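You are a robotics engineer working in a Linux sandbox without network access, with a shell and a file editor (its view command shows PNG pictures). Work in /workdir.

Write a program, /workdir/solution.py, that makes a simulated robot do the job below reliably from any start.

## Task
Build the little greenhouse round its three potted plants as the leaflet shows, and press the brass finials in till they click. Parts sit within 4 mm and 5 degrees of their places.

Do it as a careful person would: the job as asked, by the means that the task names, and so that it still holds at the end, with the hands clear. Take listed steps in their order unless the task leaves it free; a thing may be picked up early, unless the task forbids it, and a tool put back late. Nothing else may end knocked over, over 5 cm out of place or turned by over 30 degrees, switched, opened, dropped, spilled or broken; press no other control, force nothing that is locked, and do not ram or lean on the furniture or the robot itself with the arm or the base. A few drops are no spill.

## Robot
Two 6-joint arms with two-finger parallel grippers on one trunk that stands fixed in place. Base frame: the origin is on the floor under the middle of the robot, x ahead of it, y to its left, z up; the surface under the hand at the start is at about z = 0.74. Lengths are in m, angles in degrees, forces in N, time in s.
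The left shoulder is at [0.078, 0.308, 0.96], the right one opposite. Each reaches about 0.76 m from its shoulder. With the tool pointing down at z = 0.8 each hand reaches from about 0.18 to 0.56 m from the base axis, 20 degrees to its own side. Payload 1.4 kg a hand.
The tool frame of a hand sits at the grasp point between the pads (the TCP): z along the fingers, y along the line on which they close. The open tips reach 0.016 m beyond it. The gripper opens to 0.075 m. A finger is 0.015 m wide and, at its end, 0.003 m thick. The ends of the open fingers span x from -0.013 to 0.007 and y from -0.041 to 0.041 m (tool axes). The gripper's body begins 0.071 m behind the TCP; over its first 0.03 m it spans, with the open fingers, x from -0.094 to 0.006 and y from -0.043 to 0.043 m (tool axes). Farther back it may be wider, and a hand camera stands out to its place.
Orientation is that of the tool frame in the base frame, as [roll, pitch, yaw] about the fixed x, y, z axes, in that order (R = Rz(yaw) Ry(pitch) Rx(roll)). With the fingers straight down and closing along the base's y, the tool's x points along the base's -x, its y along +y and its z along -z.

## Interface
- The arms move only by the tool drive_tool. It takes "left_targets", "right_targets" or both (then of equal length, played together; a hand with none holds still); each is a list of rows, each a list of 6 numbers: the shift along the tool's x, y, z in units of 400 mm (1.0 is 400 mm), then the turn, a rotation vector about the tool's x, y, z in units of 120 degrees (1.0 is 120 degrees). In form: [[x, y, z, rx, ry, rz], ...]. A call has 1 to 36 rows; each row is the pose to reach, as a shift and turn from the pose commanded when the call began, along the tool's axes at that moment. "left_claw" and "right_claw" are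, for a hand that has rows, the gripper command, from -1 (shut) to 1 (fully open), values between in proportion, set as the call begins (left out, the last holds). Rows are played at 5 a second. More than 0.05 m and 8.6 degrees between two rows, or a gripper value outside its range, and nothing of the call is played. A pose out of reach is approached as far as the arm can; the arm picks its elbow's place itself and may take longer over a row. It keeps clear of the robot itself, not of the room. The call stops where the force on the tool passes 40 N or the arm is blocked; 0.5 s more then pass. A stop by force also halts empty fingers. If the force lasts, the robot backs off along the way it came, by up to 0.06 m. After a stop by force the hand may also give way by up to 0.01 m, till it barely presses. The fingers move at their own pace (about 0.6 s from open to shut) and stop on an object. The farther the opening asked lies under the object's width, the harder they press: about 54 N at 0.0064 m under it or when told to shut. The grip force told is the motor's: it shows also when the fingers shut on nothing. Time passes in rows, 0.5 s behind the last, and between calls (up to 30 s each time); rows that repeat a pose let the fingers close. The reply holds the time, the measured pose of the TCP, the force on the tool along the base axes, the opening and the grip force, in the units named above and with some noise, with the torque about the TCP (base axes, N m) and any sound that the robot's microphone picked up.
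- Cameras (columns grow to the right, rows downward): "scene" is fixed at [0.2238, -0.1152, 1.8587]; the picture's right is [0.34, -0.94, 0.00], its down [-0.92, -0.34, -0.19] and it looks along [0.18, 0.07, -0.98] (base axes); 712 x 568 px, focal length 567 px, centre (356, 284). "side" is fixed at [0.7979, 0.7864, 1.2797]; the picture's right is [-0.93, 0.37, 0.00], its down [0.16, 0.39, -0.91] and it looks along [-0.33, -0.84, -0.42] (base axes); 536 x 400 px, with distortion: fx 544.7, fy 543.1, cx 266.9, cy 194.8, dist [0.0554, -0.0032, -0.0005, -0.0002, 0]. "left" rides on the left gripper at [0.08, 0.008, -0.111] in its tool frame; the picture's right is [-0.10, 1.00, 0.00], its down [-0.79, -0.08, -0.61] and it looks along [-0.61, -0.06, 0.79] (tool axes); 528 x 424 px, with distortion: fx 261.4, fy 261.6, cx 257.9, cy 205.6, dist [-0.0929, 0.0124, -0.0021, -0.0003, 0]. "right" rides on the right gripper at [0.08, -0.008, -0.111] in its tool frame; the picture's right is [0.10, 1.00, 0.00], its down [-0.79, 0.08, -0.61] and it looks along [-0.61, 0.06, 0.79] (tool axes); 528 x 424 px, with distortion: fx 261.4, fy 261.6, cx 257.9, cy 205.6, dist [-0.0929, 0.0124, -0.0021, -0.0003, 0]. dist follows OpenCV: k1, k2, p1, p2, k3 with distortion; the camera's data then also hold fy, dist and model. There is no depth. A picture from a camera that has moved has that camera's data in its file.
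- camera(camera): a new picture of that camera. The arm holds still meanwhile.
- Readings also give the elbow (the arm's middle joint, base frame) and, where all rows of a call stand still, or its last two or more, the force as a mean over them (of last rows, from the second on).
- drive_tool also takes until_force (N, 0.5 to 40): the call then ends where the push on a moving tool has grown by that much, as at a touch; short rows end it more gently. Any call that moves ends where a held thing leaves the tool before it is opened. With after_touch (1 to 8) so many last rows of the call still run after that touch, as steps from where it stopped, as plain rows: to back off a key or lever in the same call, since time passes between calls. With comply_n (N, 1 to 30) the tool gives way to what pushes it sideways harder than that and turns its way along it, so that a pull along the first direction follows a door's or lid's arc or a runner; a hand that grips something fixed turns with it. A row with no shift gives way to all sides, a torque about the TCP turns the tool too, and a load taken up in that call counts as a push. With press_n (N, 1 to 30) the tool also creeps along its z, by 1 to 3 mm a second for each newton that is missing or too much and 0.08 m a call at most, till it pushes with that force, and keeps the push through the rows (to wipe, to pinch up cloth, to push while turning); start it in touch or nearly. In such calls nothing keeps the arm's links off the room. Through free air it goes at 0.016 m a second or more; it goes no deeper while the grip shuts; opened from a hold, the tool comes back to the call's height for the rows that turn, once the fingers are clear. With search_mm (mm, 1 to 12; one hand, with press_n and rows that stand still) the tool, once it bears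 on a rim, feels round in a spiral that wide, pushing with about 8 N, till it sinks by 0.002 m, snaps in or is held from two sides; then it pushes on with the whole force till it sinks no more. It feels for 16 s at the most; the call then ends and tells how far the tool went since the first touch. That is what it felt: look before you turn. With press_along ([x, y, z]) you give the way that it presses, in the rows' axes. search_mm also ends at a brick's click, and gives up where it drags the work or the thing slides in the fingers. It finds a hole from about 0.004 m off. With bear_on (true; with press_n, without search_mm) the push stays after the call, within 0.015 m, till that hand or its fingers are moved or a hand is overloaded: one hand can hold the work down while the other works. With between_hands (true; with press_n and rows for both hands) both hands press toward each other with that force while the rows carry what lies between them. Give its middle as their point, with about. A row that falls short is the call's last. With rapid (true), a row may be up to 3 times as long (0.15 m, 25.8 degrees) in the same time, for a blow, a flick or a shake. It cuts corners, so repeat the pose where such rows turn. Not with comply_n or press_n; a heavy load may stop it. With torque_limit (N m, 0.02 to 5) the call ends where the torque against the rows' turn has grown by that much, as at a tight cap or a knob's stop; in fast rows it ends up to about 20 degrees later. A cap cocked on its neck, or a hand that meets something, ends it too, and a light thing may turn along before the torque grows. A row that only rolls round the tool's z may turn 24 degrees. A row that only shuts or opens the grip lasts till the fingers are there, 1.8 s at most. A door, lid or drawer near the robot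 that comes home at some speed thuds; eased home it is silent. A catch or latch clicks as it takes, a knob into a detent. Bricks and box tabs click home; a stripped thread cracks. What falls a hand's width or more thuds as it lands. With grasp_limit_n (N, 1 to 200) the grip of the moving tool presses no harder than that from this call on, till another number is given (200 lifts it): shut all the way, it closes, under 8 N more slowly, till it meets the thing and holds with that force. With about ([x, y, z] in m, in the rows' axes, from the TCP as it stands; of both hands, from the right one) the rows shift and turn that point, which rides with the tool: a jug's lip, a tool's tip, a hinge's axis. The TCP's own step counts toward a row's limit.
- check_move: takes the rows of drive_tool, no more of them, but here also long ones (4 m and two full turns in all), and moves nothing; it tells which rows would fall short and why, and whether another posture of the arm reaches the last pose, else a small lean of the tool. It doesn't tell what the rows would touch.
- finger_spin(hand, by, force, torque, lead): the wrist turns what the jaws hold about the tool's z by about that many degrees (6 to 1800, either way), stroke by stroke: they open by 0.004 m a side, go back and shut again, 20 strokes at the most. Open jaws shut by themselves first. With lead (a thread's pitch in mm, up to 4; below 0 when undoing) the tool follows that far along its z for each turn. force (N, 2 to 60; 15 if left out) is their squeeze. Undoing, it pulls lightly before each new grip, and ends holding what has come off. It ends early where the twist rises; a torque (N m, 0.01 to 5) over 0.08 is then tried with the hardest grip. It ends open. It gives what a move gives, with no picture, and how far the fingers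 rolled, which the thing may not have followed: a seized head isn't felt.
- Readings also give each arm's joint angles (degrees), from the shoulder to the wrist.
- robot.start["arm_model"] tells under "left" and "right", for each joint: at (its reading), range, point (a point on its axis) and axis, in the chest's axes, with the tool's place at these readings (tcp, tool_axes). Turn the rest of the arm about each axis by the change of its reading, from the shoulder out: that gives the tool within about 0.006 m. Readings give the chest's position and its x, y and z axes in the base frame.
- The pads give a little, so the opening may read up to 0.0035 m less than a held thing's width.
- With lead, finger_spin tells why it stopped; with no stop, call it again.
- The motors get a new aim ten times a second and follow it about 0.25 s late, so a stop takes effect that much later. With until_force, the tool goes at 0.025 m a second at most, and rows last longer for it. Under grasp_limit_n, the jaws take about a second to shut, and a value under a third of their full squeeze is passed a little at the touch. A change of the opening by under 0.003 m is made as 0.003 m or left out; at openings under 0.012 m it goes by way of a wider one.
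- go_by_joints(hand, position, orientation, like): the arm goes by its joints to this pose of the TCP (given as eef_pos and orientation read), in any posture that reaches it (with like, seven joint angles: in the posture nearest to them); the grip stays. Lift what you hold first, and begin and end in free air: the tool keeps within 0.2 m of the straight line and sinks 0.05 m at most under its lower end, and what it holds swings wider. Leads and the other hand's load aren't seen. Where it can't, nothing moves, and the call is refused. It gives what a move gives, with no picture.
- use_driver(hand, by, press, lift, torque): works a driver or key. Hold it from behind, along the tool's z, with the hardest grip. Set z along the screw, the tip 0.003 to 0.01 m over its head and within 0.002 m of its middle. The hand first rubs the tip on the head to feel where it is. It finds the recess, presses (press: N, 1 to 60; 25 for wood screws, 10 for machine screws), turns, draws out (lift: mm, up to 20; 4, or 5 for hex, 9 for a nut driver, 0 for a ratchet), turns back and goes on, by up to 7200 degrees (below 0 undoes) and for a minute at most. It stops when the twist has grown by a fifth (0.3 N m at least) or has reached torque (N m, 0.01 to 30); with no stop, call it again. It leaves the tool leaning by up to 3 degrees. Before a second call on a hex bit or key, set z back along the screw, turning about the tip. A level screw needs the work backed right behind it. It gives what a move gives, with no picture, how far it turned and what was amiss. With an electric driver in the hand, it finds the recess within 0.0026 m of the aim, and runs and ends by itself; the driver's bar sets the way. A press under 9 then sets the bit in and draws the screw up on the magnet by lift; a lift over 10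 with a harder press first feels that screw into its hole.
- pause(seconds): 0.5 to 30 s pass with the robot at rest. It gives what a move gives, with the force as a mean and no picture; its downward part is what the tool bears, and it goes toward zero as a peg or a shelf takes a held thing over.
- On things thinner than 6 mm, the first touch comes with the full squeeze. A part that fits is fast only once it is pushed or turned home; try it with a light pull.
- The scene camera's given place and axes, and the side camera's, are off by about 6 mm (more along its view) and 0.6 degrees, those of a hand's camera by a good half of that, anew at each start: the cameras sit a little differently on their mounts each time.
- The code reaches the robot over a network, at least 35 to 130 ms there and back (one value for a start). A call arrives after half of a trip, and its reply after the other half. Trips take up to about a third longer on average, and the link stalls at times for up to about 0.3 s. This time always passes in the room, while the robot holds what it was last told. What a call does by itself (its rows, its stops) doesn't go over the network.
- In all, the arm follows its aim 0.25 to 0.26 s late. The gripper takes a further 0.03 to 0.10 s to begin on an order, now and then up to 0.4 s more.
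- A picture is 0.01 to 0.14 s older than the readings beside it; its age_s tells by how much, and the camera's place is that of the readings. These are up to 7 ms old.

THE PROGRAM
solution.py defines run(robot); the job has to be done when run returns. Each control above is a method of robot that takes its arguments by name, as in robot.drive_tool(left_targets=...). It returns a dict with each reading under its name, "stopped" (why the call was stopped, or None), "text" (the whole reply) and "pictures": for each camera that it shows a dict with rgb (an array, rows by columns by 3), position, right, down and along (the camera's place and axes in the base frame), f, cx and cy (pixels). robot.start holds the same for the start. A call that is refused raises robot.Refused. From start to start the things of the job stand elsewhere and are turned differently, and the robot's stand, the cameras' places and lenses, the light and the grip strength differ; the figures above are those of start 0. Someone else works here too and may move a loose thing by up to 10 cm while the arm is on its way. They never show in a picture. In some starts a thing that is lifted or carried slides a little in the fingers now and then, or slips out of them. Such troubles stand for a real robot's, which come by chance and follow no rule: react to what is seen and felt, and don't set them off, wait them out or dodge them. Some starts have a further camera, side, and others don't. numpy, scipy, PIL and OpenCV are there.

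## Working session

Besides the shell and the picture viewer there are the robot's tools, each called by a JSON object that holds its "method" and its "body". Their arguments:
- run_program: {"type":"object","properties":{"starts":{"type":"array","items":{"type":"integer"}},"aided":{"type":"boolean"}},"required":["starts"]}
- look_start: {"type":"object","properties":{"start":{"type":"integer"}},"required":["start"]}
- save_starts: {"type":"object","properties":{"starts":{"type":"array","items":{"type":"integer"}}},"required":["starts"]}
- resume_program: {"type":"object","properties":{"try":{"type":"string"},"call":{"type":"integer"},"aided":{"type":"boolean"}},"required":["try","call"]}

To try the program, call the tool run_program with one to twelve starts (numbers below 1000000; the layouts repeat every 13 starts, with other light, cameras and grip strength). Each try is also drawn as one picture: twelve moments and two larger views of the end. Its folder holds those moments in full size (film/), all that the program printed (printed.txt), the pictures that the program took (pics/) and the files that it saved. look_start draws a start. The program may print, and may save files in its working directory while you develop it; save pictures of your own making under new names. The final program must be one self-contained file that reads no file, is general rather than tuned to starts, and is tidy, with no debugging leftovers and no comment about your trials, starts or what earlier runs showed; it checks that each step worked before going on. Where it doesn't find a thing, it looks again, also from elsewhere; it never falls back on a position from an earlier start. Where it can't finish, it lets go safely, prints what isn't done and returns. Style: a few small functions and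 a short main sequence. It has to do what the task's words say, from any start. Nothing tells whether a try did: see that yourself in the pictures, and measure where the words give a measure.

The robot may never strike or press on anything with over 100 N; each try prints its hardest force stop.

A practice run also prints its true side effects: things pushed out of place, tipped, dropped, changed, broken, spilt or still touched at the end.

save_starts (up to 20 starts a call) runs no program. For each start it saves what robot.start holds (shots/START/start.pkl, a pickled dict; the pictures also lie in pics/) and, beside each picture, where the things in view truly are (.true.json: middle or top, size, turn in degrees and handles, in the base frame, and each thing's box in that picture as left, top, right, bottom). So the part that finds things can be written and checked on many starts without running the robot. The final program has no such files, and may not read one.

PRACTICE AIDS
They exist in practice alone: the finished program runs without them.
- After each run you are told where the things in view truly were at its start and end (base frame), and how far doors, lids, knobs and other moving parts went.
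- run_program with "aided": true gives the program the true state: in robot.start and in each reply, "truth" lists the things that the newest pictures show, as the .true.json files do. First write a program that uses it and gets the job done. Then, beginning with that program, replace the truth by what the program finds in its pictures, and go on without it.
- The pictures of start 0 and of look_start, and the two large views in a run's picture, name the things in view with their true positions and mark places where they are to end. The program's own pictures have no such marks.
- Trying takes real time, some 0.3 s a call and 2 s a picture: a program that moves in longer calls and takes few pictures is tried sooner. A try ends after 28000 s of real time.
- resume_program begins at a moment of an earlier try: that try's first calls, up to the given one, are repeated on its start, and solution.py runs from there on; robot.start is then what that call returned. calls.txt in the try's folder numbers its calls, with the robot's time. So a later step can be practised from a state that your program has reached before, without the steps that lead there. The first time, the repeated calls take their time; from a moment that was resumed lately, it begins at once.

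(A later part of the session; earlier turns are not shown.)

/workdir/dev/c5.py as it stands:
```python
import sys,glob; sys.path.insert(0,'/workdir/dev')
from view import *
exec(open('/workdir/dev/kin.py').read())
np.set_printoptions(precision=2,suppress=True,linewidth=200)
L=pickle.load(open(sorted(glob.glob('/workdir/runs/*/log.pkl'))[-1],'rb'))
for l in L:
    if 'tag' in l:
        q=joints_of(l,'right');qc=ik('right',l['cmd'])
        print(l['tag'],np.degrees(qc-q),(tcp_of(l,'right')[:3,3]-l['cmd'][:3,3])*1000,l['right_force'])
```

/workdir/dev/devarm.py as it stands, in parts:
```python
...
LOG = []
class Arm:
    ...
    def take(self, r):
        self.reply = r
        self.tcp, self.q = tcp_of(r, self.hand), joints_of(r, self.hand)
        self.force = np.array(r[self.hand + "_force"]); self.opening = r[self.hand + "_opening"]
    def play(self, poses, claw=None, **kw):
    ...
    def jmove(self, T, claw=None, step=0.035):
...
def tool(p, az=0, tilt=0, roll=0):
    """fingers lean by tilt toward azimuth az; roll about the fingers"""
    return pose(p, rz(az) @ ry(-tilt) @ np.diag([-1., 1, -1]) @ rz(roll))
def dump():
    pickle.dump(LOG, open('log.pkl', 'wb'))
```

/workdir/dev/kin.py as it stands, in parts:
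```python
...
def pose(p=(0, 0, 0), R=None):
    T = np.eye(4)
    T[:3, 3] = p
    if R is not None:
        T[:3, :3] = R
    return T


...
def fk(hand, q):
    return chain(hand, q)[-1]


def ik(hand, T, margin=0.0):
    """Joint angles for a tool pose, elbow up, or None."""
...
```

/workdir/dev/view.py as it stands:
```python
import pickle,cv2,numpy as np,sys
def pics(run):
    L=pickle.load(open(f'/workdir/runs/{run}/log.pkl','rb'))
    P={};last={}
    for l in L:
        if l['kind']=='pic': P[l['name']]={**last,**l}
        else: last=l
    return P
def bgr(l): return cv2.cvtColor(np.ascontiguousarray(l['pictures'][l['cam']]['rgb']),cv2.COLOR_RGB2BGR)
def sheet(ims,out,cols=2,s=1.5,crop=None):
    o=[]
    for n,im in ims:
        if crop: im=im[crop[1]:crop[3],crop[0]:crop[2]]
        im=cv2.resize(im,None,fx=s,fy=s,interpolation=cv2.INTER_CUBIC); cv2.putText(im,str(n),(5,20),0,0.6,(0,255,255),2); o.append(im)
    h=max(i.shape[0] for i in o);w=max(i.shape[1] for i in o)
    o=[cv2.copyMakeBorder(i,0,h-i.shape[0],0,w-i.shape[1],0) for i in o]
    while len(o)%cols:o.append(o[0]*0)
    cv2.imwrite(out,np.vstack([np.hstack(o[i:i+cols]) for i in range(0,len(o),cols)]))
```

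```bash
cd /workdir; python dev/c5.py
```

```text
same [ 0.32  1.22 -0.82 -1.19  0.67  0.56] [-4.3 -8.2  3.5] [-3.8, -1.7, 0.1]
same [ 0.32  1.32 -1.32 -0.89  0.57  0.56] [-5.2 -8.2  2.3] [-4.1, -2.4, 0.3]
same [ 0.32  1.32 -1.12 -1.29  0.77  0.66] [-5.5 -9.6  2.4] [-3.6, -2.0, -0.1]
same [ 0.32  1.32 -1.02 -0.99  0.37  0.86] [-4.3 -8.2  3.6] [-2.7, -1.9, 0.3]
same [ 0.32  1.22 -1.02 -0.99  0.67  0.96] [-4.  -8.5  3.1] [-3.7, -2.3, -0.1]
same [ 0.42  1.22 -1.22 -0.99  0.57  0.56] [-4.6 -9.5  1.7] [-3.7, -2.3, -0.3]
hold [ 0.42  1.12 -1.22 -0.99  0.57  0.46] [-4.6 -9.2  1.8] [-4.0, -2.2, -0.6]
hold [ 0.42  1.12 -1.12 -0.99  0.57  0.46] [-4.5 -9.1  1.8] [-3.7, -2.6, -0.2]
hold [ 0.42  1.12 -1.12 -0.99  0.57  0.46] [-4.4 -9.   1.9] [-3.5, -1.9, 0.2]
hold [ 0.42  1.12 -1.12 -0.99  0.57  0.46] [-4.3 -8.7  1.8] [-3.3, -3.3, -0.6]
hold [ 0.42  1.12 -1.12 -0.99  0.57  0.46] [-4.2 -8.6  1.8] [-3.0, -1.8, 0.6]
hold [ 0.42  1.12 -1.12 -0.99  0.57  0.46] [-4.2 -8.5  1.9] [-3.5, -1.8, 0.2]
hold [ 0.42  1.12 -1.02 -0.99  0.57  0.46] [-4.1 -8.4  1.9] [-2.9, -2.6, 0.3]
hold [ 0.42  1.12 -1.02 -0.99  0.57  0.46] [-4.  -8.3  2. ] [-3.0, -1.4, -0.6]
j1 [ 0.32  1.32 -1.02 -0.89  0.57  0.56] [-3.9 -8.1  3.5] [-3.1, -2.9, -0.9]
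j1 [ 0.52  1.22 -0.82 -1.29  0.47  0.76] [-3.58 -9.28  3.9 ] [-3.1, -2.4, 1.1]
j1 [ 0.22  1.32 -1.02 -0.99  0.97  0.46] [-3.96 -8.56  3.8 ] [-3.7, -2.8, -0.3]
j1 [ 0.22  1.32 -1.22 -0.99  0.57  0.76] [-5.34 -8.44  2.3 ] [-3.8, -2.6, -0.4]
j1 [ 0.32  1.12 -0.92 -1.29  0.67  0.46] [-4.71 -8.42  2.5 ] [-3.4, -2.3, 0.4]
j1 [ 0.32  1.32 -0.92 -0.79  0.57  0.86] [-2.79 -7.89  4.5 ] [-2.5, -0.9, 0.0]
j1 [ 0.32  1.52 -1.32 -0.69  0.67  0.96] [-4.07 -9.17  3.9 ] [-3.9, -2.6, 0.0]
j1 [ 0.22  1.42 -1.32 -0.89  0.57  0.76] [-5.44 -8.35  3.1 ] [-3.9, -2.1, 0.0]
j1 [ 0.12  1.32 -0.82 -1.09  0.67  0.66] [-3.91 -6.52  4.7 ] [-2.4, -2.8, 1.8]
j1 [ 0.32  1.02 -0.32 -1.49  0.47  0.86] [-3.28 -7.2   4.5 ] [-3.2, -3.5, 0.1]
j1 [ 0.22  1.22 -0.92 -1.09  0.57  0.86] [-4.05 -7.97  3.4 ] [-3.5, -2.3, 0.1]
j1 [ 0.42  1.02 -0.82 -1.09  0.47  0.86] [-3.62 -8.54  2.6 ] [-3.4, -2.4, 0.2]
j1 [ 0.52  1.12 -0.92 -1.29  0.47  0.96] [-3.99 -9.21  2.5 ] [-3.3, -2.6, -0.4]
j1 [ 0.22  1.42 -1.12 -0.49  0.77  0.56] [-2.45 -6.99  4.4 ] [-2.0, -2.5, 0.6]
j1 [ 0.32  1.42 -1.32 -0.99  0.67  0.66] [-5.32 -9.06  2.7 ] [-3.4, -3.3, 0.6]
j1 [ 0.32  1.22 -1.12 -0.89  0.57  0.56] [-3.58 -8.43  3.  ] [-2.9, -3.2, -0.3]
j1 [ 0.42  1.02 -0.82 -1.19  0.67  0.46] [-3.25 -8.8   2.6 ] [-3.1, -2.3, -0.2]
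j1 [ 0.42  0.82 -0.42 -1.49  0.67  0.76] [-2.61 -8.86  2.9 ] [-3.0, -2.8, 0.6]
j1 [ 0.32  1.22 -0.62 -1.49  0.57  0.86] [-3.57 -8.43  4.3 ] [-2.9, -2.1, 0.7]
j1 [ 0.22  1.12 -0.82 -1.29  0.67  0.46] [-4.33 -8.1   2.7 ] [-3.3, -1.9, -0.5]
j3 [ 0.42  1.22 -1.22 -0.79  0.57  0.46] [-4.2 -9.   2.1] [-4.3, -2.7, 0.0]
j3 [ 0.42  1.22 -0.92 -1.29  0.57  0.66] [-4.13 -9.61  2.82] [-3.8, -3.4, 0.1]
j3 [ 0.22  1.32 -0.72 -1.09  0.67  0.56] [-3.56 -7.42  4.55] [-2.4, -2.3, -0.2]
j3 [ 0.22  1.02 -0.72 -1.19  0.77  0.46] [-4.59 -7.53  2.57] [-3.8, -2.7, 0.0]
j3 [ 0.22  1.22 -0.82 -1.09  0.77  0.96] [-3.82 -8.14  3.39] [-3.6, -3.0, -0.5]
j3 [ 0.52  1.32 -0.92 -1.19  0.47  1.06] [-3.25 -9.65  3.92] [-3.1, -3.0, 0.1]
j3 [ 0.52  1.02 -0.82 -1.19  0.27  0.86] [-3.87 -8.75  2.44] [-4.1, -3.1, 0.1]
j3 [ 0.32  1.02 -0.62 -1.19  0.67  0.56] [-3.2  -7.66  3.25] [-3.0, -2.9, -0.4]
j3 [ 0.42  1.12 -0.92 -1.09  0.57  0.46] [-3.72 -8.47  3.07] [-3.5, -1.5, -0.9]
j3 [ 0.22  0.82 -0.52 -1.29  0.67  0.46] [-4.05 -7.07  2.19] [-4.0, -3.4, 0.4]
j3 [ 0.22  1.12 -0.82 -0.89  0.57  0.36] [-3.77 -6.48  3.11] [-3.6, -2.1, -0.7]
j3 [ 0.32  1.52 -1.42 -0.89  0.47  0.56] [-5.7  -8.48  3.22] [-3.7, -2.5, 0.1]
j3 [ 0.42  1.42 -1.22 -0.99  0.47  0.46] [-5.02 -8.99  3.24] [-3.1, -2.2, -0.8]
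j3 [ 0.22  1.32 -0.72 -1.49  0.57  0.36] [-4.94 -7.29  4.85] [-4.2, -2.5, 0.1]
j3 [ 0.22  1.42 -1.22 -0.99  0.87  0.46] [-4.76 -8.7   4.16] [-3.3, -2.3, -0.8]
j3 [ 0.32  0.92 -0.22 -1.59  0.57  0.36] [-3.38 -7.4   4.17] [-3.2, -2.3, -0.2]
j3 [ 0.22  1.22 -1.02 -0.99  0.47  0.66] [-4.6  -6.6   3.48] [-4.2, -3.0, -0.6]
j3 [ 0.32  1.12 -0.62 -1.29  0.57  0.46] [-3.62 -7.7   3.59] [-2.6, -2.7, -0.1]
j3 [ 0.32  1.32 -0.82 -1.29  0.47  0.36] [-4.34 -7.81  4.6 ] [-3.6, -2.2, -0.2]
j3 [ 0.42  1.12 -0.72 -1.39  0.47  0.76] [-4.05 -8.11  3.51] [-4.2, -3.2, 0.1]
only1 [ 0.42  1.12 -0.22 -1.19  0.47  0.66] [-1.4 -6.5  5.7] [-1.9, -1.9, 0.3]
only1 [ 0.42  1.12 -0.22 -0.99  0.47  0.56] [-0.58 -6.18  6.  ] [-1.6, -1.4, 0.5]
only1 [ 0.42  1.12 -0.22 -0.99  0.47  0.46] [-0.46 -5.96  6.2 ] [-1.9, -1.8, 0.6]
only1 [ 0.42  1.12 -0.22 -0.89  0.47  0.36] [-0.44 -5.54  6.2 ] [-0.6, -1.4, 0.5]
only1 [ 0.32  1.02 -0.22 -0.89  0.47  0.26] [-0.11 -5.42  6.3 ] [-1.3, -1.3, 0.9]
only1 [ 0.42  1.02 -0.22 -0.89  0.37  0.26] [ 0.21 -5.89  6.2 ] [-1.3, -1.7, -0.1]
only1 [ 0.42  1.02 -0.22 -0.89  0.37  0.26] [-0.27 -5.57  6.2 ] [-1.6, -0.9, 0.5]
only1 [ 0.42  1.02 -0.22 -0.89  0.37  0.26] [-0.04 -5.85  6.1 ] [-1.6, -0.9, -0.1]
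only1 [ 0.32  1.02 -0.12 -0.89  0.37  0.26] [-0.31 -4.82  6.2 ] [-0.8, -1.2, 0.6]
only1 [ 0.32  1.02 -0.12 -0.79  0.47  0.26] [-0.08 -5.    5.8 ] [-1.6, -1.5, 0.9]
only1 [ 0.42  1.02 -0.12 -0.79  0.37  0.26] [ 0.15 -5.27  5.7 ] [-2.7, -2.1, -0.9]
only1 [ 0.32  1.02 -0.12 -0.79  0.37  0.26] [ 0.08 -4.84  6.1 ] [-3.1, -2.1, -0.5]
only1 [ 0.32  1.02 -0.12 -0.79  0.47  0.26] [-0.19 -4.51  6.2 ] [-3.2, -2.2, -0.9]
only1 [ 0.42  1.02 -0.12 -0.79  0.47  0.26] [ 0.25 -5.09  6.2 ] [-4.1, -3.0, -0.1]
only1 [ 0.42  0.92 -0.02 -0.79  0.47  0.26] [ 0.78 -5.26  6.1 ] [-2.0, -2.1, 0.0]
only1 [ 0.42  0.92 -0.02 -0.79  0.37  0.26] [ 0.82 -5.23  6.1 ] [-2.5, -2.1, 0.4]
only1 [ 0.32  0.92 -0.02 -0.79  0.37  0.26] [ 0.55 -4.6   6.4 ] [-1.5, -1.4, 0.0]
only1 [ 0.42  0.92 -0.02 -0.79  0.37  0.26] [ 0.79 -4.96  6.3 ] [-2.0, -1.5, -0.2]
only1 [ 0.32  0.92 -0.02 -0.79  0.47  0.26] [ 0.73 -4.23  6.3 ] [-1.5, -1.6, 0.7]
only1 [ 0.32  0.92 -0.02 -0.79  0.47  0.26] [ 0.97 -4.5   6.3 ] [-0.9, -2.2, -0.3]
slow [ 0.22  1.12 -0.42 -1.29  0.87  0.26] [-2.5 -6.7  5. ] [-3.5, -1.3, 0.0]
slow [ 0.12  1.22 -0.82 -1.19  1.17  0.26] [-4.  -8.1  3.9] [-3.6, -3.0, 0.0]
slow [ 0.22  1.42 -1.02 -0.99  0.97  0.46] [-4.1 -7.9  4.1] [-3.4, -2.2, 0.4]
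slow [ 0.32  1.12 -0.72 -1.29  0.47  0.46] [-4.2 -7.6  3.4] [-3.2, -2.8, 0.2]
slow [ 0.22  1.32 -0.62 -0.99  0.87  0.46] [-2.3 -6.9  6. ] [-2.3, -1.6, 0.3]
slow [ 0.32  1.32 -0.82 -1.19  0.77  0.56] [-3.4 -8.3  4.4] [-3.6, -2.3, -0.5]
```

```bash
cd /workdir; cat > dev/e6.py <<'EOF'
def run(robot):
    a = Arm(robot, 'right')
    T0 = tool((0.45, -0.06, 0.87), 30, 25, 0)
    e = Rotation.from_matrix(T0[:3, :3]).as_euler('xyz', degrees=True)
    a.jmove(tool((0.36, -0.12, 0.95), 25, 10, 0))
    r = robot.go_by_joints(hand='right', position=[float(v) for v in T0[:3, 3]], orientation=[float(v) for v in e])
    a.take(r); a.cmd = T0.copy()
    def X(ds, tag):
        a.play([pose(np.array(d) / 1000) @ T0 for d in ds]); LOG[-1]['tag'] = tag
    u = np.array([-25, -25, 30.]); z = np.zeros(3)
    for i in range(8): X([u / 2, u, u] + [u * (1 - k / 4) for k in range(1, 5)] + [z], 'trans')
    for i in range(16): X([-u * 0.01 * (i + 1)] * 2, 'fine')
    q0 = ik('right', a.cmd)
    def J(ds, tag):
        a.play([fk('right', q0 + np.radians(d)) for d in ds]); LOG[-1]['tag'] = tag
    e = np.eye(6)
    J([3 * e[5]] * 3, 'pre')
    for i in range(16): J([(3.1 + 0.1 * i) * e[5]] * 2, 'only6')
    J([4 * e[3]] * 3, 'pre')
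    for i in range(16): J([(4.1 + 0.1 * i) * e[3]] * 2, 'only4')
    dump()
EOF
cat dev/kin.py dev/devarm.py dev/e6.py > solution.py
```

```text
(no output)
```

{"method": "run_program", "body": {"starts": [1]}}

```text
start 1: the program ran to its end; ended at 70 s after 60 calls; force stops 0; side effects: none; picture: runs/008_start1/film.png
truly, at the start (base frame, m): small aloe pot middle [0.343, -0.107, 0.778], turned -30.0 degrees; small moss pot middle [0.261, 0.081, 0.778], turned -154.0 degrees; small houseleek pot middle [0.302, -0.008, 0.778], turned 85.0 degrees; corner post middle [0.56, 0.35, 0.816], turned -90.0 degrees; corner post middle [0.5, 0.35, 0.816], turned -90.0 degrees; corner post middle [0.44, 0.35, 0.816], turned -90.0 degrees; corner post middle [0.38, 0.35, 0.816], turned -90.0 degrees; wide pane middle [0.57, 0.21, 0.798], turned -90.0 degrees; narrow pane middle [0.466, 0.21, 0.798], turned -90.0 degrees; wide pane middle [0.518, 0.21, 0.798], turned -90.0 degrees; narrow pane middle [0.414, 0.21, 0.798], turned -90.0 degrees; eaves frame middle [0.525, -0.27, 0.755], turned -90.0 degrees; ridge bar middle [0.347, -0.375, 0.758], turned 0.0 degrees; gable middle [0.355, 0.21, 0.776], turned -90.0 degrees; roof pane middle [0.395, -0.24, 0.758], turned -90.0 degrees; gable middle [0.295, 0.21, 0.776], turned -90.0 degrees
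truly, at the end (base frame, m): small aloe pot middle [0.343, -0.107, 0.778], turned -30.0 degrees; small moss pot middle [0.261, 0.081, 0.778], turned -154.0 degrees; small houseleek pot middle [0.302, -0.008, 0.778], turned 85.0 degrees; corner post middle [0.56, 0.35, 0.816], turned -90.0 degrees; corner post middle [0.5, 0.35, 0.816], turned -90.0 degrees; corner post middle [0.44, 0.35, 0.816], turned -90.0 degrees; corner post middle [0.38, 0.35, 0.816], turned -90.0 degrees; wide pane middle [0.57, 0.21, 0.798], turned -90.0 degrees; narrow pane middle [0.466, 0.21, 0.798], turned -90.0 degrees; wide pane middle [0.518, 0.21, 0.798], turned -90.0 degrees; narrow pane middle [0.414, 0.21, 0.798], turned -90.0 degrees; eaves frame middle [0.525, -0.27, 0.755], turned -90.0 degrees; ridge bar middle [0.347, -0.375, 0.758], turned 0.0 degrees; gable middle [0.355, 0.21, 0.776], turned -90.0 degrees; roof pane middle [0.395, -0.24, 0.758], turned -90.0 degrees; gable middle [0.295, 0.21, 0.776], turned -90.0 degrees
```

```bash
cd /workdir; python dev/c5.py | cut -d'[' -f1-3
```

```text
trans [ 0.42  1.32 -1.02 -1.09 -0.43  0.16] [-6.  -6.3  3.2] 
trans [ 0.42  1.22 -1.12 -0.99 -0.43  0.16] [-6.5 -6.4  1.8] 
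trans [ 0.42  1.42 -1.42 -0.99 -0.43  0.16] [-7.2 -7.   2.4] 
trans [ 0.42  1.12 -1.02 -1.09 -0.43  0.16] [-6.  -6.5  1.9] 
trans [ 0.42  1.02 -0.92 -1.09 -0.43  0.16] [-5.5 -6.1  2.1] 
trans [ 0.52  1.32 -1.32 -0.89 -0.43  0.26] [-6.1 -7.3  1.9] 
trans [ 0.52  1.12 -1.12 -0.89 -0.43  0.26] [-5.6 -6.9  1.8] 
trans [ 0.42  1.22 -1.22 -0.99 -0.33  0.26] [-6.2 -6.2  2.2] 
fine [ 0.43  1.32 -1.3  -1.01 -0.33  0.27] [-6.25 -6.35  2.6 ] 
fine [ 0.34  1.41 -1.17 -1.03 -0.34  0.28] [-5.9 -6.   3.3] 
fine [ 0.35  1.5  -1.25 -0.95 -0.34  0.29] [-6.05 -6.15  3.7 ] 
fine [ 0.37  1.3  -1.13 -0.96 -0.35  0.3 ] [-5.9 -6.1  3.2] 
fine [ 0.38  1.19 -1.   -0.98 -0.35  0.21] [-5.65 -5.85  2.2 ] 
fine [ 0.39  1.19 -0.98 -1.   -0.36  0.22] [-5.8 -5.9  2.6] 
fine [ 0.4   1.28 -0.96 -1.01 -0.36  0.23] [-5.25 -5.55  3.5 ] 
fine [ 0.41  1.27 -1.03 -1.03 -0.36  0.24] [-5.5 -5.7  3.4] 
fine [ 0.42  1.37 -1.01 -1.05 -0.37  0.25] [-5.65 -5.85  3.8 ] 
fine [ 0.43  1.36 -1.09 -1.06 -0.37  0.26] [-5.8 -6.   3.9] 
fine [ 0.34  1.26 -1.07 -1.08 -0.38  0.27] [-5.75 -5.95  3.1 ] 
fine [ 0.35  1.35 -1.04 -1.1  -0.38  0.28] [-6.  -6.1  3.5] 
fine [ 0.36  1.25 -0.82 -1.11 -0.39  0.29] [-4.65 -5.45  4.5 ] 
fine [ 0.37  1.34 -0.8  -1.13 -0.39  0.3 ] [-4.8 -5.6  4.8] 
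fine [ 0.38  1.23 -0.88 -1.14 -0.4   0.31] [-5.35 -5.95  3.4 ] 
fine [ 0.39  1.23 -0.96 -1.16 -0.4   0.32] [-5.5 -6.   3.8] 
pre [ 0.39  1.23 -0.86 -0.96 -0.4   0.62] [-4.9  -5.52  3.97] 
only6 [ 0.39  1.23 -0.86 -0.96 -0.4   0.72] [-4.76 -5.49  3.97] 
only6 [ 0.39  1.23 -0.86 -0.96 -0.4   0.82] [-4.63 -5.46  3.97] 
only6 [ 0.29  1.23 -0.76 -0.96 -0.4   0.72] [-4.29 -5.13  4.37] 
only6 [ 0.39  1.23 -0.76 -0.96 -0.4   0.82] [-4.16 -5.19  4.37] 
only6 [ 0.29  1.23 -0.76 -0.96 -0.4   0.92] [-4.12 -5.06  4.37] 
only6 [ 0.29  1.23 -0.76 -0.96 -0.4   0.52] [-4.09 -4.63  4.46] 
only6 [ 0.29  1.23 -0.66 -0.96 -0.4   0.42] [-4.05 -4.5   4.56] 
only6 [ 0.29  1.23 -0.66 -0.96 -0.4   0.52] [-3.92 -4.47  4.56] 
only6 [ 0.29  1.13 -0.66 -0.96 -0.4   0.62] [-3.88 -4.44  4.56] 
only6 [ 0.29  1.13 -0.66 -0.96 -0.4   0.72] [-3.85 -4.51  4.55] 
only6 [ 0.29  1.13 -0.66 -0.96 -0.4   0.82] [-3.72 -4.48  4.55] 
only6 [ 0.29  1.13 -0.66 -0.96 -0.4   0.82] [-3.98 -4.24  4.55] 
only6 [ 0.29  1.13 -0.56 -0.96 -0.4   0.92] [-3.95 -4.21  4.55] 
only6 [ 0.29  1.13 -0.56 -0.96 -0.4   0.52] [-3.91 -3.88  4.55] 
only6 [ 0.29  1.13 -0.56 -0.96 -0.4   0.62] [-3.78 -3.85  4.44] 
only6 [ 0.29  1.13 -0.56 -0.96 -0.4   0.72] [-3.65 -3.82  4.44] 
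pre [ 0.19  1.13 -0.56  1.04 -0.4  -0.98] [2.53 1.49 6.42] 
only4 [ 0.19  1.13 -0.56  1.14 -0.4  -0.88] [2.98 1.71 6.5 ] 
only4 [ 0.19  1.03 -0.56  0.34 -0.4  -0.78] [0.34 0.63 5.68] 
only4 [ 0.19  1.03 -0.56  0.44 -0.4  -0.68] [0.7  0.76 5.86] 
only4 [ 0.19  1.03 -0.46  0.54 -0.4  -0.68] [1.05 0.98 5.93] 
only4 [ 0.19  1.03 -0.46  0.64 -0.4  -0.58] [1.51 1.1  6.01] 
only4 [ 0.19  1.03 -0.46  0.74 -0.4  -0.58] [1.86 1.42 6.08] 
only4 [ 0.19  1.03 -0.46  0.84 -0.4  -0.58] [2.12 1.74 6.16] 
only4 [ 0.19  1.03 -0.46  0.94 -0.4  -0.58] [2.48 2.07 6.13] 
only4 [ 0.19  1.03 -0.46  1.04 -0.4  -0.58] [2.83 2.29 6.3 ] 
only4 [ 0.19  1.03 -0.46  1.04 -0.4  -0.58] [2.89 2.11 6.17] 
only4 [ 0.19  1.03 -0.46  1.14 -0.4  -0.58] [3.05 2.53 6.24] 
only4 [ 0.19  1.03 -0.46  0.54 -0.4  -0.58] [0.81 1.15 5.71] 
only4 [ 0.19  1.03 -0.46  0.54 -0.4  -0.58] [0.96 1.18 5.78] 
only4 [ 0.19  1.03 -0.36  0.54 -0.4  -0.58] [1.12 1.3  5.85] 
only4 [ 0.19  1.03 -0.36  0.64 -0.4  -0.58] [1.48 1.52 5.92] 
only4 [ 0.09  1.03 -0.36  0.74 -0.4  -0.58] [1.73 1.94 6.09] 
```

```bash
cd /workdir; cat dev/e2.py; cat dev/f1.py | head -30; python - <<'EOF'
import sys; sys.path.insert(0,'dev')
from view import *
for r in ('004_start4','004_start9','005_start9'):
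    try: print(r,list(pics(r)))
    except Exception as e: print(r,e)
EOF
```

```text
def run(robot):
    L, R = Arm(robot, 'left'), Arm(robot, 'right')
    # fingers over the bright table
    L.jmove(tool((0.30, 0.50, 0.92), 30, -10)); R.jmove(tool((0.5, -0.1, 0.95), 20, 35))
    for c in (1, 0.33, -0.33, -0.8, -1):
        for a in (L, R):
            a.play([a.cmd] * 5, c); a.snap(f'own_{a.hand}_{c}')
    R.jmove(tool((0.33, -0.08, 0.86), 0, 0), 1)
    for k, (p, az, tilt) in enumerate([((0.33, 0.08, 0.90), -90, 55), ((0.26, 0.08, 0.92), -70, 50), ((0.43, 0.06, 0.91), -115, 50)]):
        T = tool(p, az, tilt)
        if ik('left', T) is None: print('no', k); continue
        L.jmove(T, 1)
        for j, az2 in enumerate((0, 60, 100, -45, -80)):
            T = tool((0.33, -0.08, 0.86), az2, 0)
            if az2 < -40 and k: continue
            if az2 < -40: T = tool((0.33, -0.16, 0.86), az2, 0)
            if ik('right', T) is None: continue
            R.jmove(T); L.snap(f'other_{k}_{j}')
        R.jmove(tool((0.33, -0.08, 0.86), 0, 0), 1)
    L.jmove(tool((0.28, 0.45, 0.95), 30, 0))
    # staircases
    R.jmove(tool((0.42, -0.05, 0.87), 30, 20))
    q0 = ik('right', R.cmd)
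    stair = list(np.arange(0.3, 3.1, 0.3)) + list(np.arange(2.7, -3.1, -0.3)) + list(np.arange(-2.7, 2.5, 0.3))
    for k, s in enumerate(stair):
        R.play([fk('right', q0 + np.radians(s) * np.array([1, 1, -1, 1.5, 1, 1]))]); LOG[-1]['tag'] = 'stair'
        if k % 2 == 0: R.snap(f'stair_{k}')
    for k in range(3):
        r = robot.pause(seconds=2); R.take(r); print(np.degrees(R.q - ik('right', R.cmd)).round(2))
    dump()
exec(open('/workdir/dev/b1.py').read().split("if __name__")[0])
ZS=[16,6,-6,-18,-30,-42,-52,-62]
F={}
for k,(xl,xh,yi,yo) in enumerate([(-6,5,0,2.5),(-15,5.5,0,4.5),(-27,6,0,7.5),(-39,6,0.3,13),(-52,6,.8,20),(-70,6,1.3,27),(-88,6,1.8,31),(-88,6,2,31)]):
    F.update({f'xl{k}':xl,f'xh{k}':xh,f'yi{k}':yi,f'yo{k}':yo})
def make(d):
    S={}
    for s,n in((1,'fp'),(-1,'fm')):
        sec=[np.insert(rectangle(d[f'xl{k}'],d[f'xh{k}'],s*d[f'yi{k}'],s*d[f'yo{k}']),2,z,1) for k,z in enumerate(ZS)]
        S[n]=Shape([(a,b,'finger') for a,b in zip(sec,sec[1:])])
    return S
BODY=Shape([block(-44,0,104,100,-105,-58,'clutter'),block(-44,0,70,70,-200,-100,'clutter')])
S=make(F);bodies=[];jobs=[];free=[];mounts={}
def fingers(hand,opening):
    f=[Body(n,S[n],hand,pose((0,s*opening/2,0))) for s,n in((1,'fp'),(-1,'fm'))];bodies.extend(f);return f
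NOM={h:pose((0.08,s*0.008,-0.111),rot(np.radians(v))) for h,s,v in(('left',1,(-28.4,-31.35,91.8)),('right',-1,(-30.5,-27.7,81.15)))}
def own(key,p,h,opening,name):
    if key not in mounts:
        hand=Body('hand',BODY);eye=Body('eye');eye.put(hand,NOM[h],doubt(2,0.4));mounts[key]=eye;free.append(eye);first=True
    else: first=False
    eye=mounts[key];f=fingers(eye.parent,opening);v=View(p,eye);v.raw=p['rgb'];v.n=name
    if first: rough_fit(eye,outlines([v],f,f+[eye.parent]))
    jobs.append((v,f,f+[eye.parent]))
for run in('004_start9','004_start4'):
    P=pics(run)
    for n,l in P.items():
        if n.startswith('own'): own((run,l['cam']),l['pictures'][l['cam']],l['cam'],l[l['cam']+'_opening'],n)
    for n,l in P.items():
        if n.startswith('other'):
            p=l['pictures']['left'];own((run,'left'),p,'left',0.075,n)
004_start4 ['own_left_1', 'own_right_1', 'own_left_0.33', 'own_right_0.33', 'own_left_-0.33', 'own_right_-0.33', 'own_left_-0.8', 'own_right_-0.8', 'own_left_-1', 'own_right_-1', 'other_0_0', 'other_0_1', 'other_0_2', 'other_0_3', 'other_0_4', 'other_1_0', 'other_1_1', 'other_1_2', 'other_2_0', 'other_2_1', 'other_2_2', 'stair_0', 'stair_2', 'stair_4', 'stair_6', 'stair_8', 'stair_10', 'stair_12', 'stair_14', 'stair_16', 'stair_18', 'stair_20', 'stair_22', 'stair_24', 'stair_26', 'stair_28', 'stair_30', 'stair_32', 'stair_34', 'stair_36', 'stair_38', 'stair_40', 'stair_42', 'stair_44', 'stair_46']
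004_start9 ['own_left_1', 'own_right_1', 'own_left_0.33', 'own_right_0.33', 'own_left_-0.33', 'own_right_-0.33', 'own_left_-0.8', 'own_right_-0.8', 'own_left_-1', 'own_right_-1', 'other_0_0', 'other_0_1', 'other_0_2', 'other_0_3', 'other_0_4', 'other_1_0', 'other_1_1', 'other_1_2', 'other_2_0', 'other_2_1', 'other_2_2', 'stair_0', 'stair_2', 'stair_4', 'stair_6', 'stair_8', 'stair_10', 'stair_12', 'stair_14', 'stair_16', 'stair_18', 'stair_20', 'stair_22', 'stair_24', 'stair_26', 'stair_28', 'stair_30', 'stair_32', 'stair_34', 'stair_36', 'stair_38', 'stair_40', 'stair_42', 'stair_44', 'stair_46']
005_start9 []
```

```bash
mkdir -p /workdir/src; cd /workdir; cat > src/a_kin.py <<'EOF'
"""Builds the little greenhouse: finds the parts, plans grips for both arms, and sets each part under the hand cameras."""
import itertools

import cv2
import numpy as np
from scipy.spatial.transform import Rotation

# ---------------------------------------------------------------- poses and arm kinematics

X, Y, Z = np.eye(3)
HANDS = ("left", "right")
SIDE = {"left": 1, "right": -1}
SHOULDER, SHOULDER_OUT, UPPER_ARM, FOREARM = np.array([0.06, 0.3, 0.96]), 0.02, 0.264, (0.245, 0, 0.06)
WRIST, HAND, HAND_OFFSET = 0.074, 0.1663, 0.044
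JOINT_AXES = (2, 1, 1, 1, 2, 0)
JOINT_SIGNS = {"left": np.array([-1, 1, 1, 1, 1, -1]), "right": np.array([1, 1, 1, 1, -1, 1])}
JOINT_ZERO = np.array([0, 0, 90, 0, 90, 0])
LOW, HIGH = np.radians([-148, -88, -68, -88, -88, -118]), np.radians([148, 118, 85, 88, 88, 118])
TOOL_AXES = np.array([[0, 0, 1], [0, 1, 0], [-1, 0, 0.0]])


def rot(v):
    v = np.asarray(v, float)
    return Rotation.from_rotvec(v.reshape(-1, 3)).as_matrix().reshape(v.shape + (3,))


def turn(axis, degrees):
    return rot(np.radians(degrees)[..., None] * np.asarray(axis, float))


def rotvec(T):
    return Rotation.from_matrix(T[..., :3, :3].reshape(-1, 3, 3)).as_rotvec().reshape(T.shape[:-2] + (3,))


def pose(p=(0, 0, 0), R=np.eye(3)):
    p, R = np.asarray(p, float), np.asarray(R, float)
    T = np.zeros(np.broadcast_shapes(p.shape[:-1], R.shape[:-2]) + (4, 4))
    T[..., :3, :3], T[..., :3, 3], T[..., 3, 3] = R, p, 1
    return T


def mm(*values):
    return np.array(values, float) / 1000


def inv(T):
    R = np.swapaxes(T[..., :3, :3], -1, -2)
    return pose(-(R @ T[..., :3, 3:])[..., 0], R)


def apply(T, points):
    """Points (n x 3) carried by a pose or by a stack of poses."""
    return np.asarray(points) @ np.swapaxes(T[..., :3, :3], -1, -2) + T[..., None, :3, 3]


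def norm(v):
    return np.linalg.norm(v, axis=-1)


def unit(v):
    return np.asarray(v, float) / norm(v)[..., None]


def nudge(twist):
    return pose(twist[..., :3], rot(twist[..., 3:]))


def twist_of(T):
    return np.concatenate([T[..., :3, 3], rotvec(T)], -1)


def chain(hand, q):
    """Frames of the six links and of the tool, for one set of joint angles or many."""
    shifts = [SHOULDER * (1, SIDE[hand], 1), SHOULDER_OUT * X, UPPER_ARM * Z, FOREARM, WRIST * X, 0 * X]
    T, frames = np.eye(4), []
    for k, (shift, axis) in enumerate(zip(shifts, JOINT_AXES)):
        T = T @ pose(shift, rot(q[..., k, None] * np.eye(3)[axis]))
        frames.append(T)
    return frames + [T @ pose((HAND, 0, -HAND_OFFSET), TOOL_AXES)]


def fk(hand, q):
    return chain(hand, q)[-1]


def ik(hand, T):
    """Joint angles for one tool pose or many, elbow up. Out of reach, the elbow's angle falls outside its range."""
    R = T[..., :3, :3]
    x, y, z = np.moveaxis(T[..., :3, 3] - HAND * R[..., 2] - HAND_OFFSET * R[..., 0] - SHOULDER * (1, SIDE[hand], 1), -1, 0)
    q1 = np.arctan2(y, x)
    M = turn(Z, -np.degrees(q1)) @ R @ TOOL_AXES.T
    pitch = (np.arctan2(-M[..., 2, 0], M[..., 0, 0]) + np.pi / 2) % (2 * np.pi) - np.pi / 2
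    out, up = np.hypot(x, y) - SHOULDER_OUT - WRIST * np.cos(pitch), z + WRIST * np.sin(pitch)
    fore = norm(FOREARM)
    cosine = (out ** 2 + up ** 2 - UPPER_ARM ** 2 - fore ** 2) / (2 * UPPER_ARM * fore)
    bend = np.arccos(np.clip(cosine, -1, 1))
    q2 = np.arctan2(out, up) - np.arctan2(fore * np.sin(bend), UPPER_ARM + fore * np.cos(bend))
    q3 = bend - np.arctan2(FOREARM[0], FOREARM[2])
    return np.stack([q1, q2, q3, pitch - q2 - q3, np.arcsin(np.clip(M[..., 1, 0], -1, 1)), np.arctan2(-M[..., 1, 2], M[..., 1, 1])], -1)


def room(q):
    """Degrees that are left to the nearest end of a joint's range."""
    return np.degrees(np.minimum(q - LOW, HIGH - q).min(-1))


def jacobian(hand, q):
    """Shift and turn of the tool, in base axes, for a turn of each joint."""
    *links, tool = chain(hand, q)
    axes = np.stack([T[..., :3, axis] for T, axis in zip(links, JOINT_AXES)], -2)
    arms = tool[..., None, :3, 3] - np.stack([T[..., :3, 3] for T in links], -2)
    return np.swapaxes(np.concatenate([np.cross(axes, arms), axes], -1), -1, -2)
EOF
python - <<'EOF'
import sys; sys.path.insert(0,'/workdir/dev')
from view import *
o=[]
P=pics('004_start4')
for n in ('other_0_0','other_0_2','other_0_3','other_1_1'): o.append((n,bgr(P[n])))
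sheet(o,'/workdir/v/a.png',2,1.4)
exec(open('/workdir/src/a_kin.py').read())
rng=np.random.default_rng(0);q=rng.uniform(LOW,HIGH,(1000,6));q[:,0]*=.5;q[:,1]=rng.uniform(0,1.2,1000);q[:,2]=rng.uniform(-1.1,.5,1000)
e=np.abs(ik('left',fk('left',q))-q).max(1);print((e<1e-6).mean())
print(np.degrees(np.arctan2(.245,.06)))
EOF
```

```text
0.972
76.23921488820876
```

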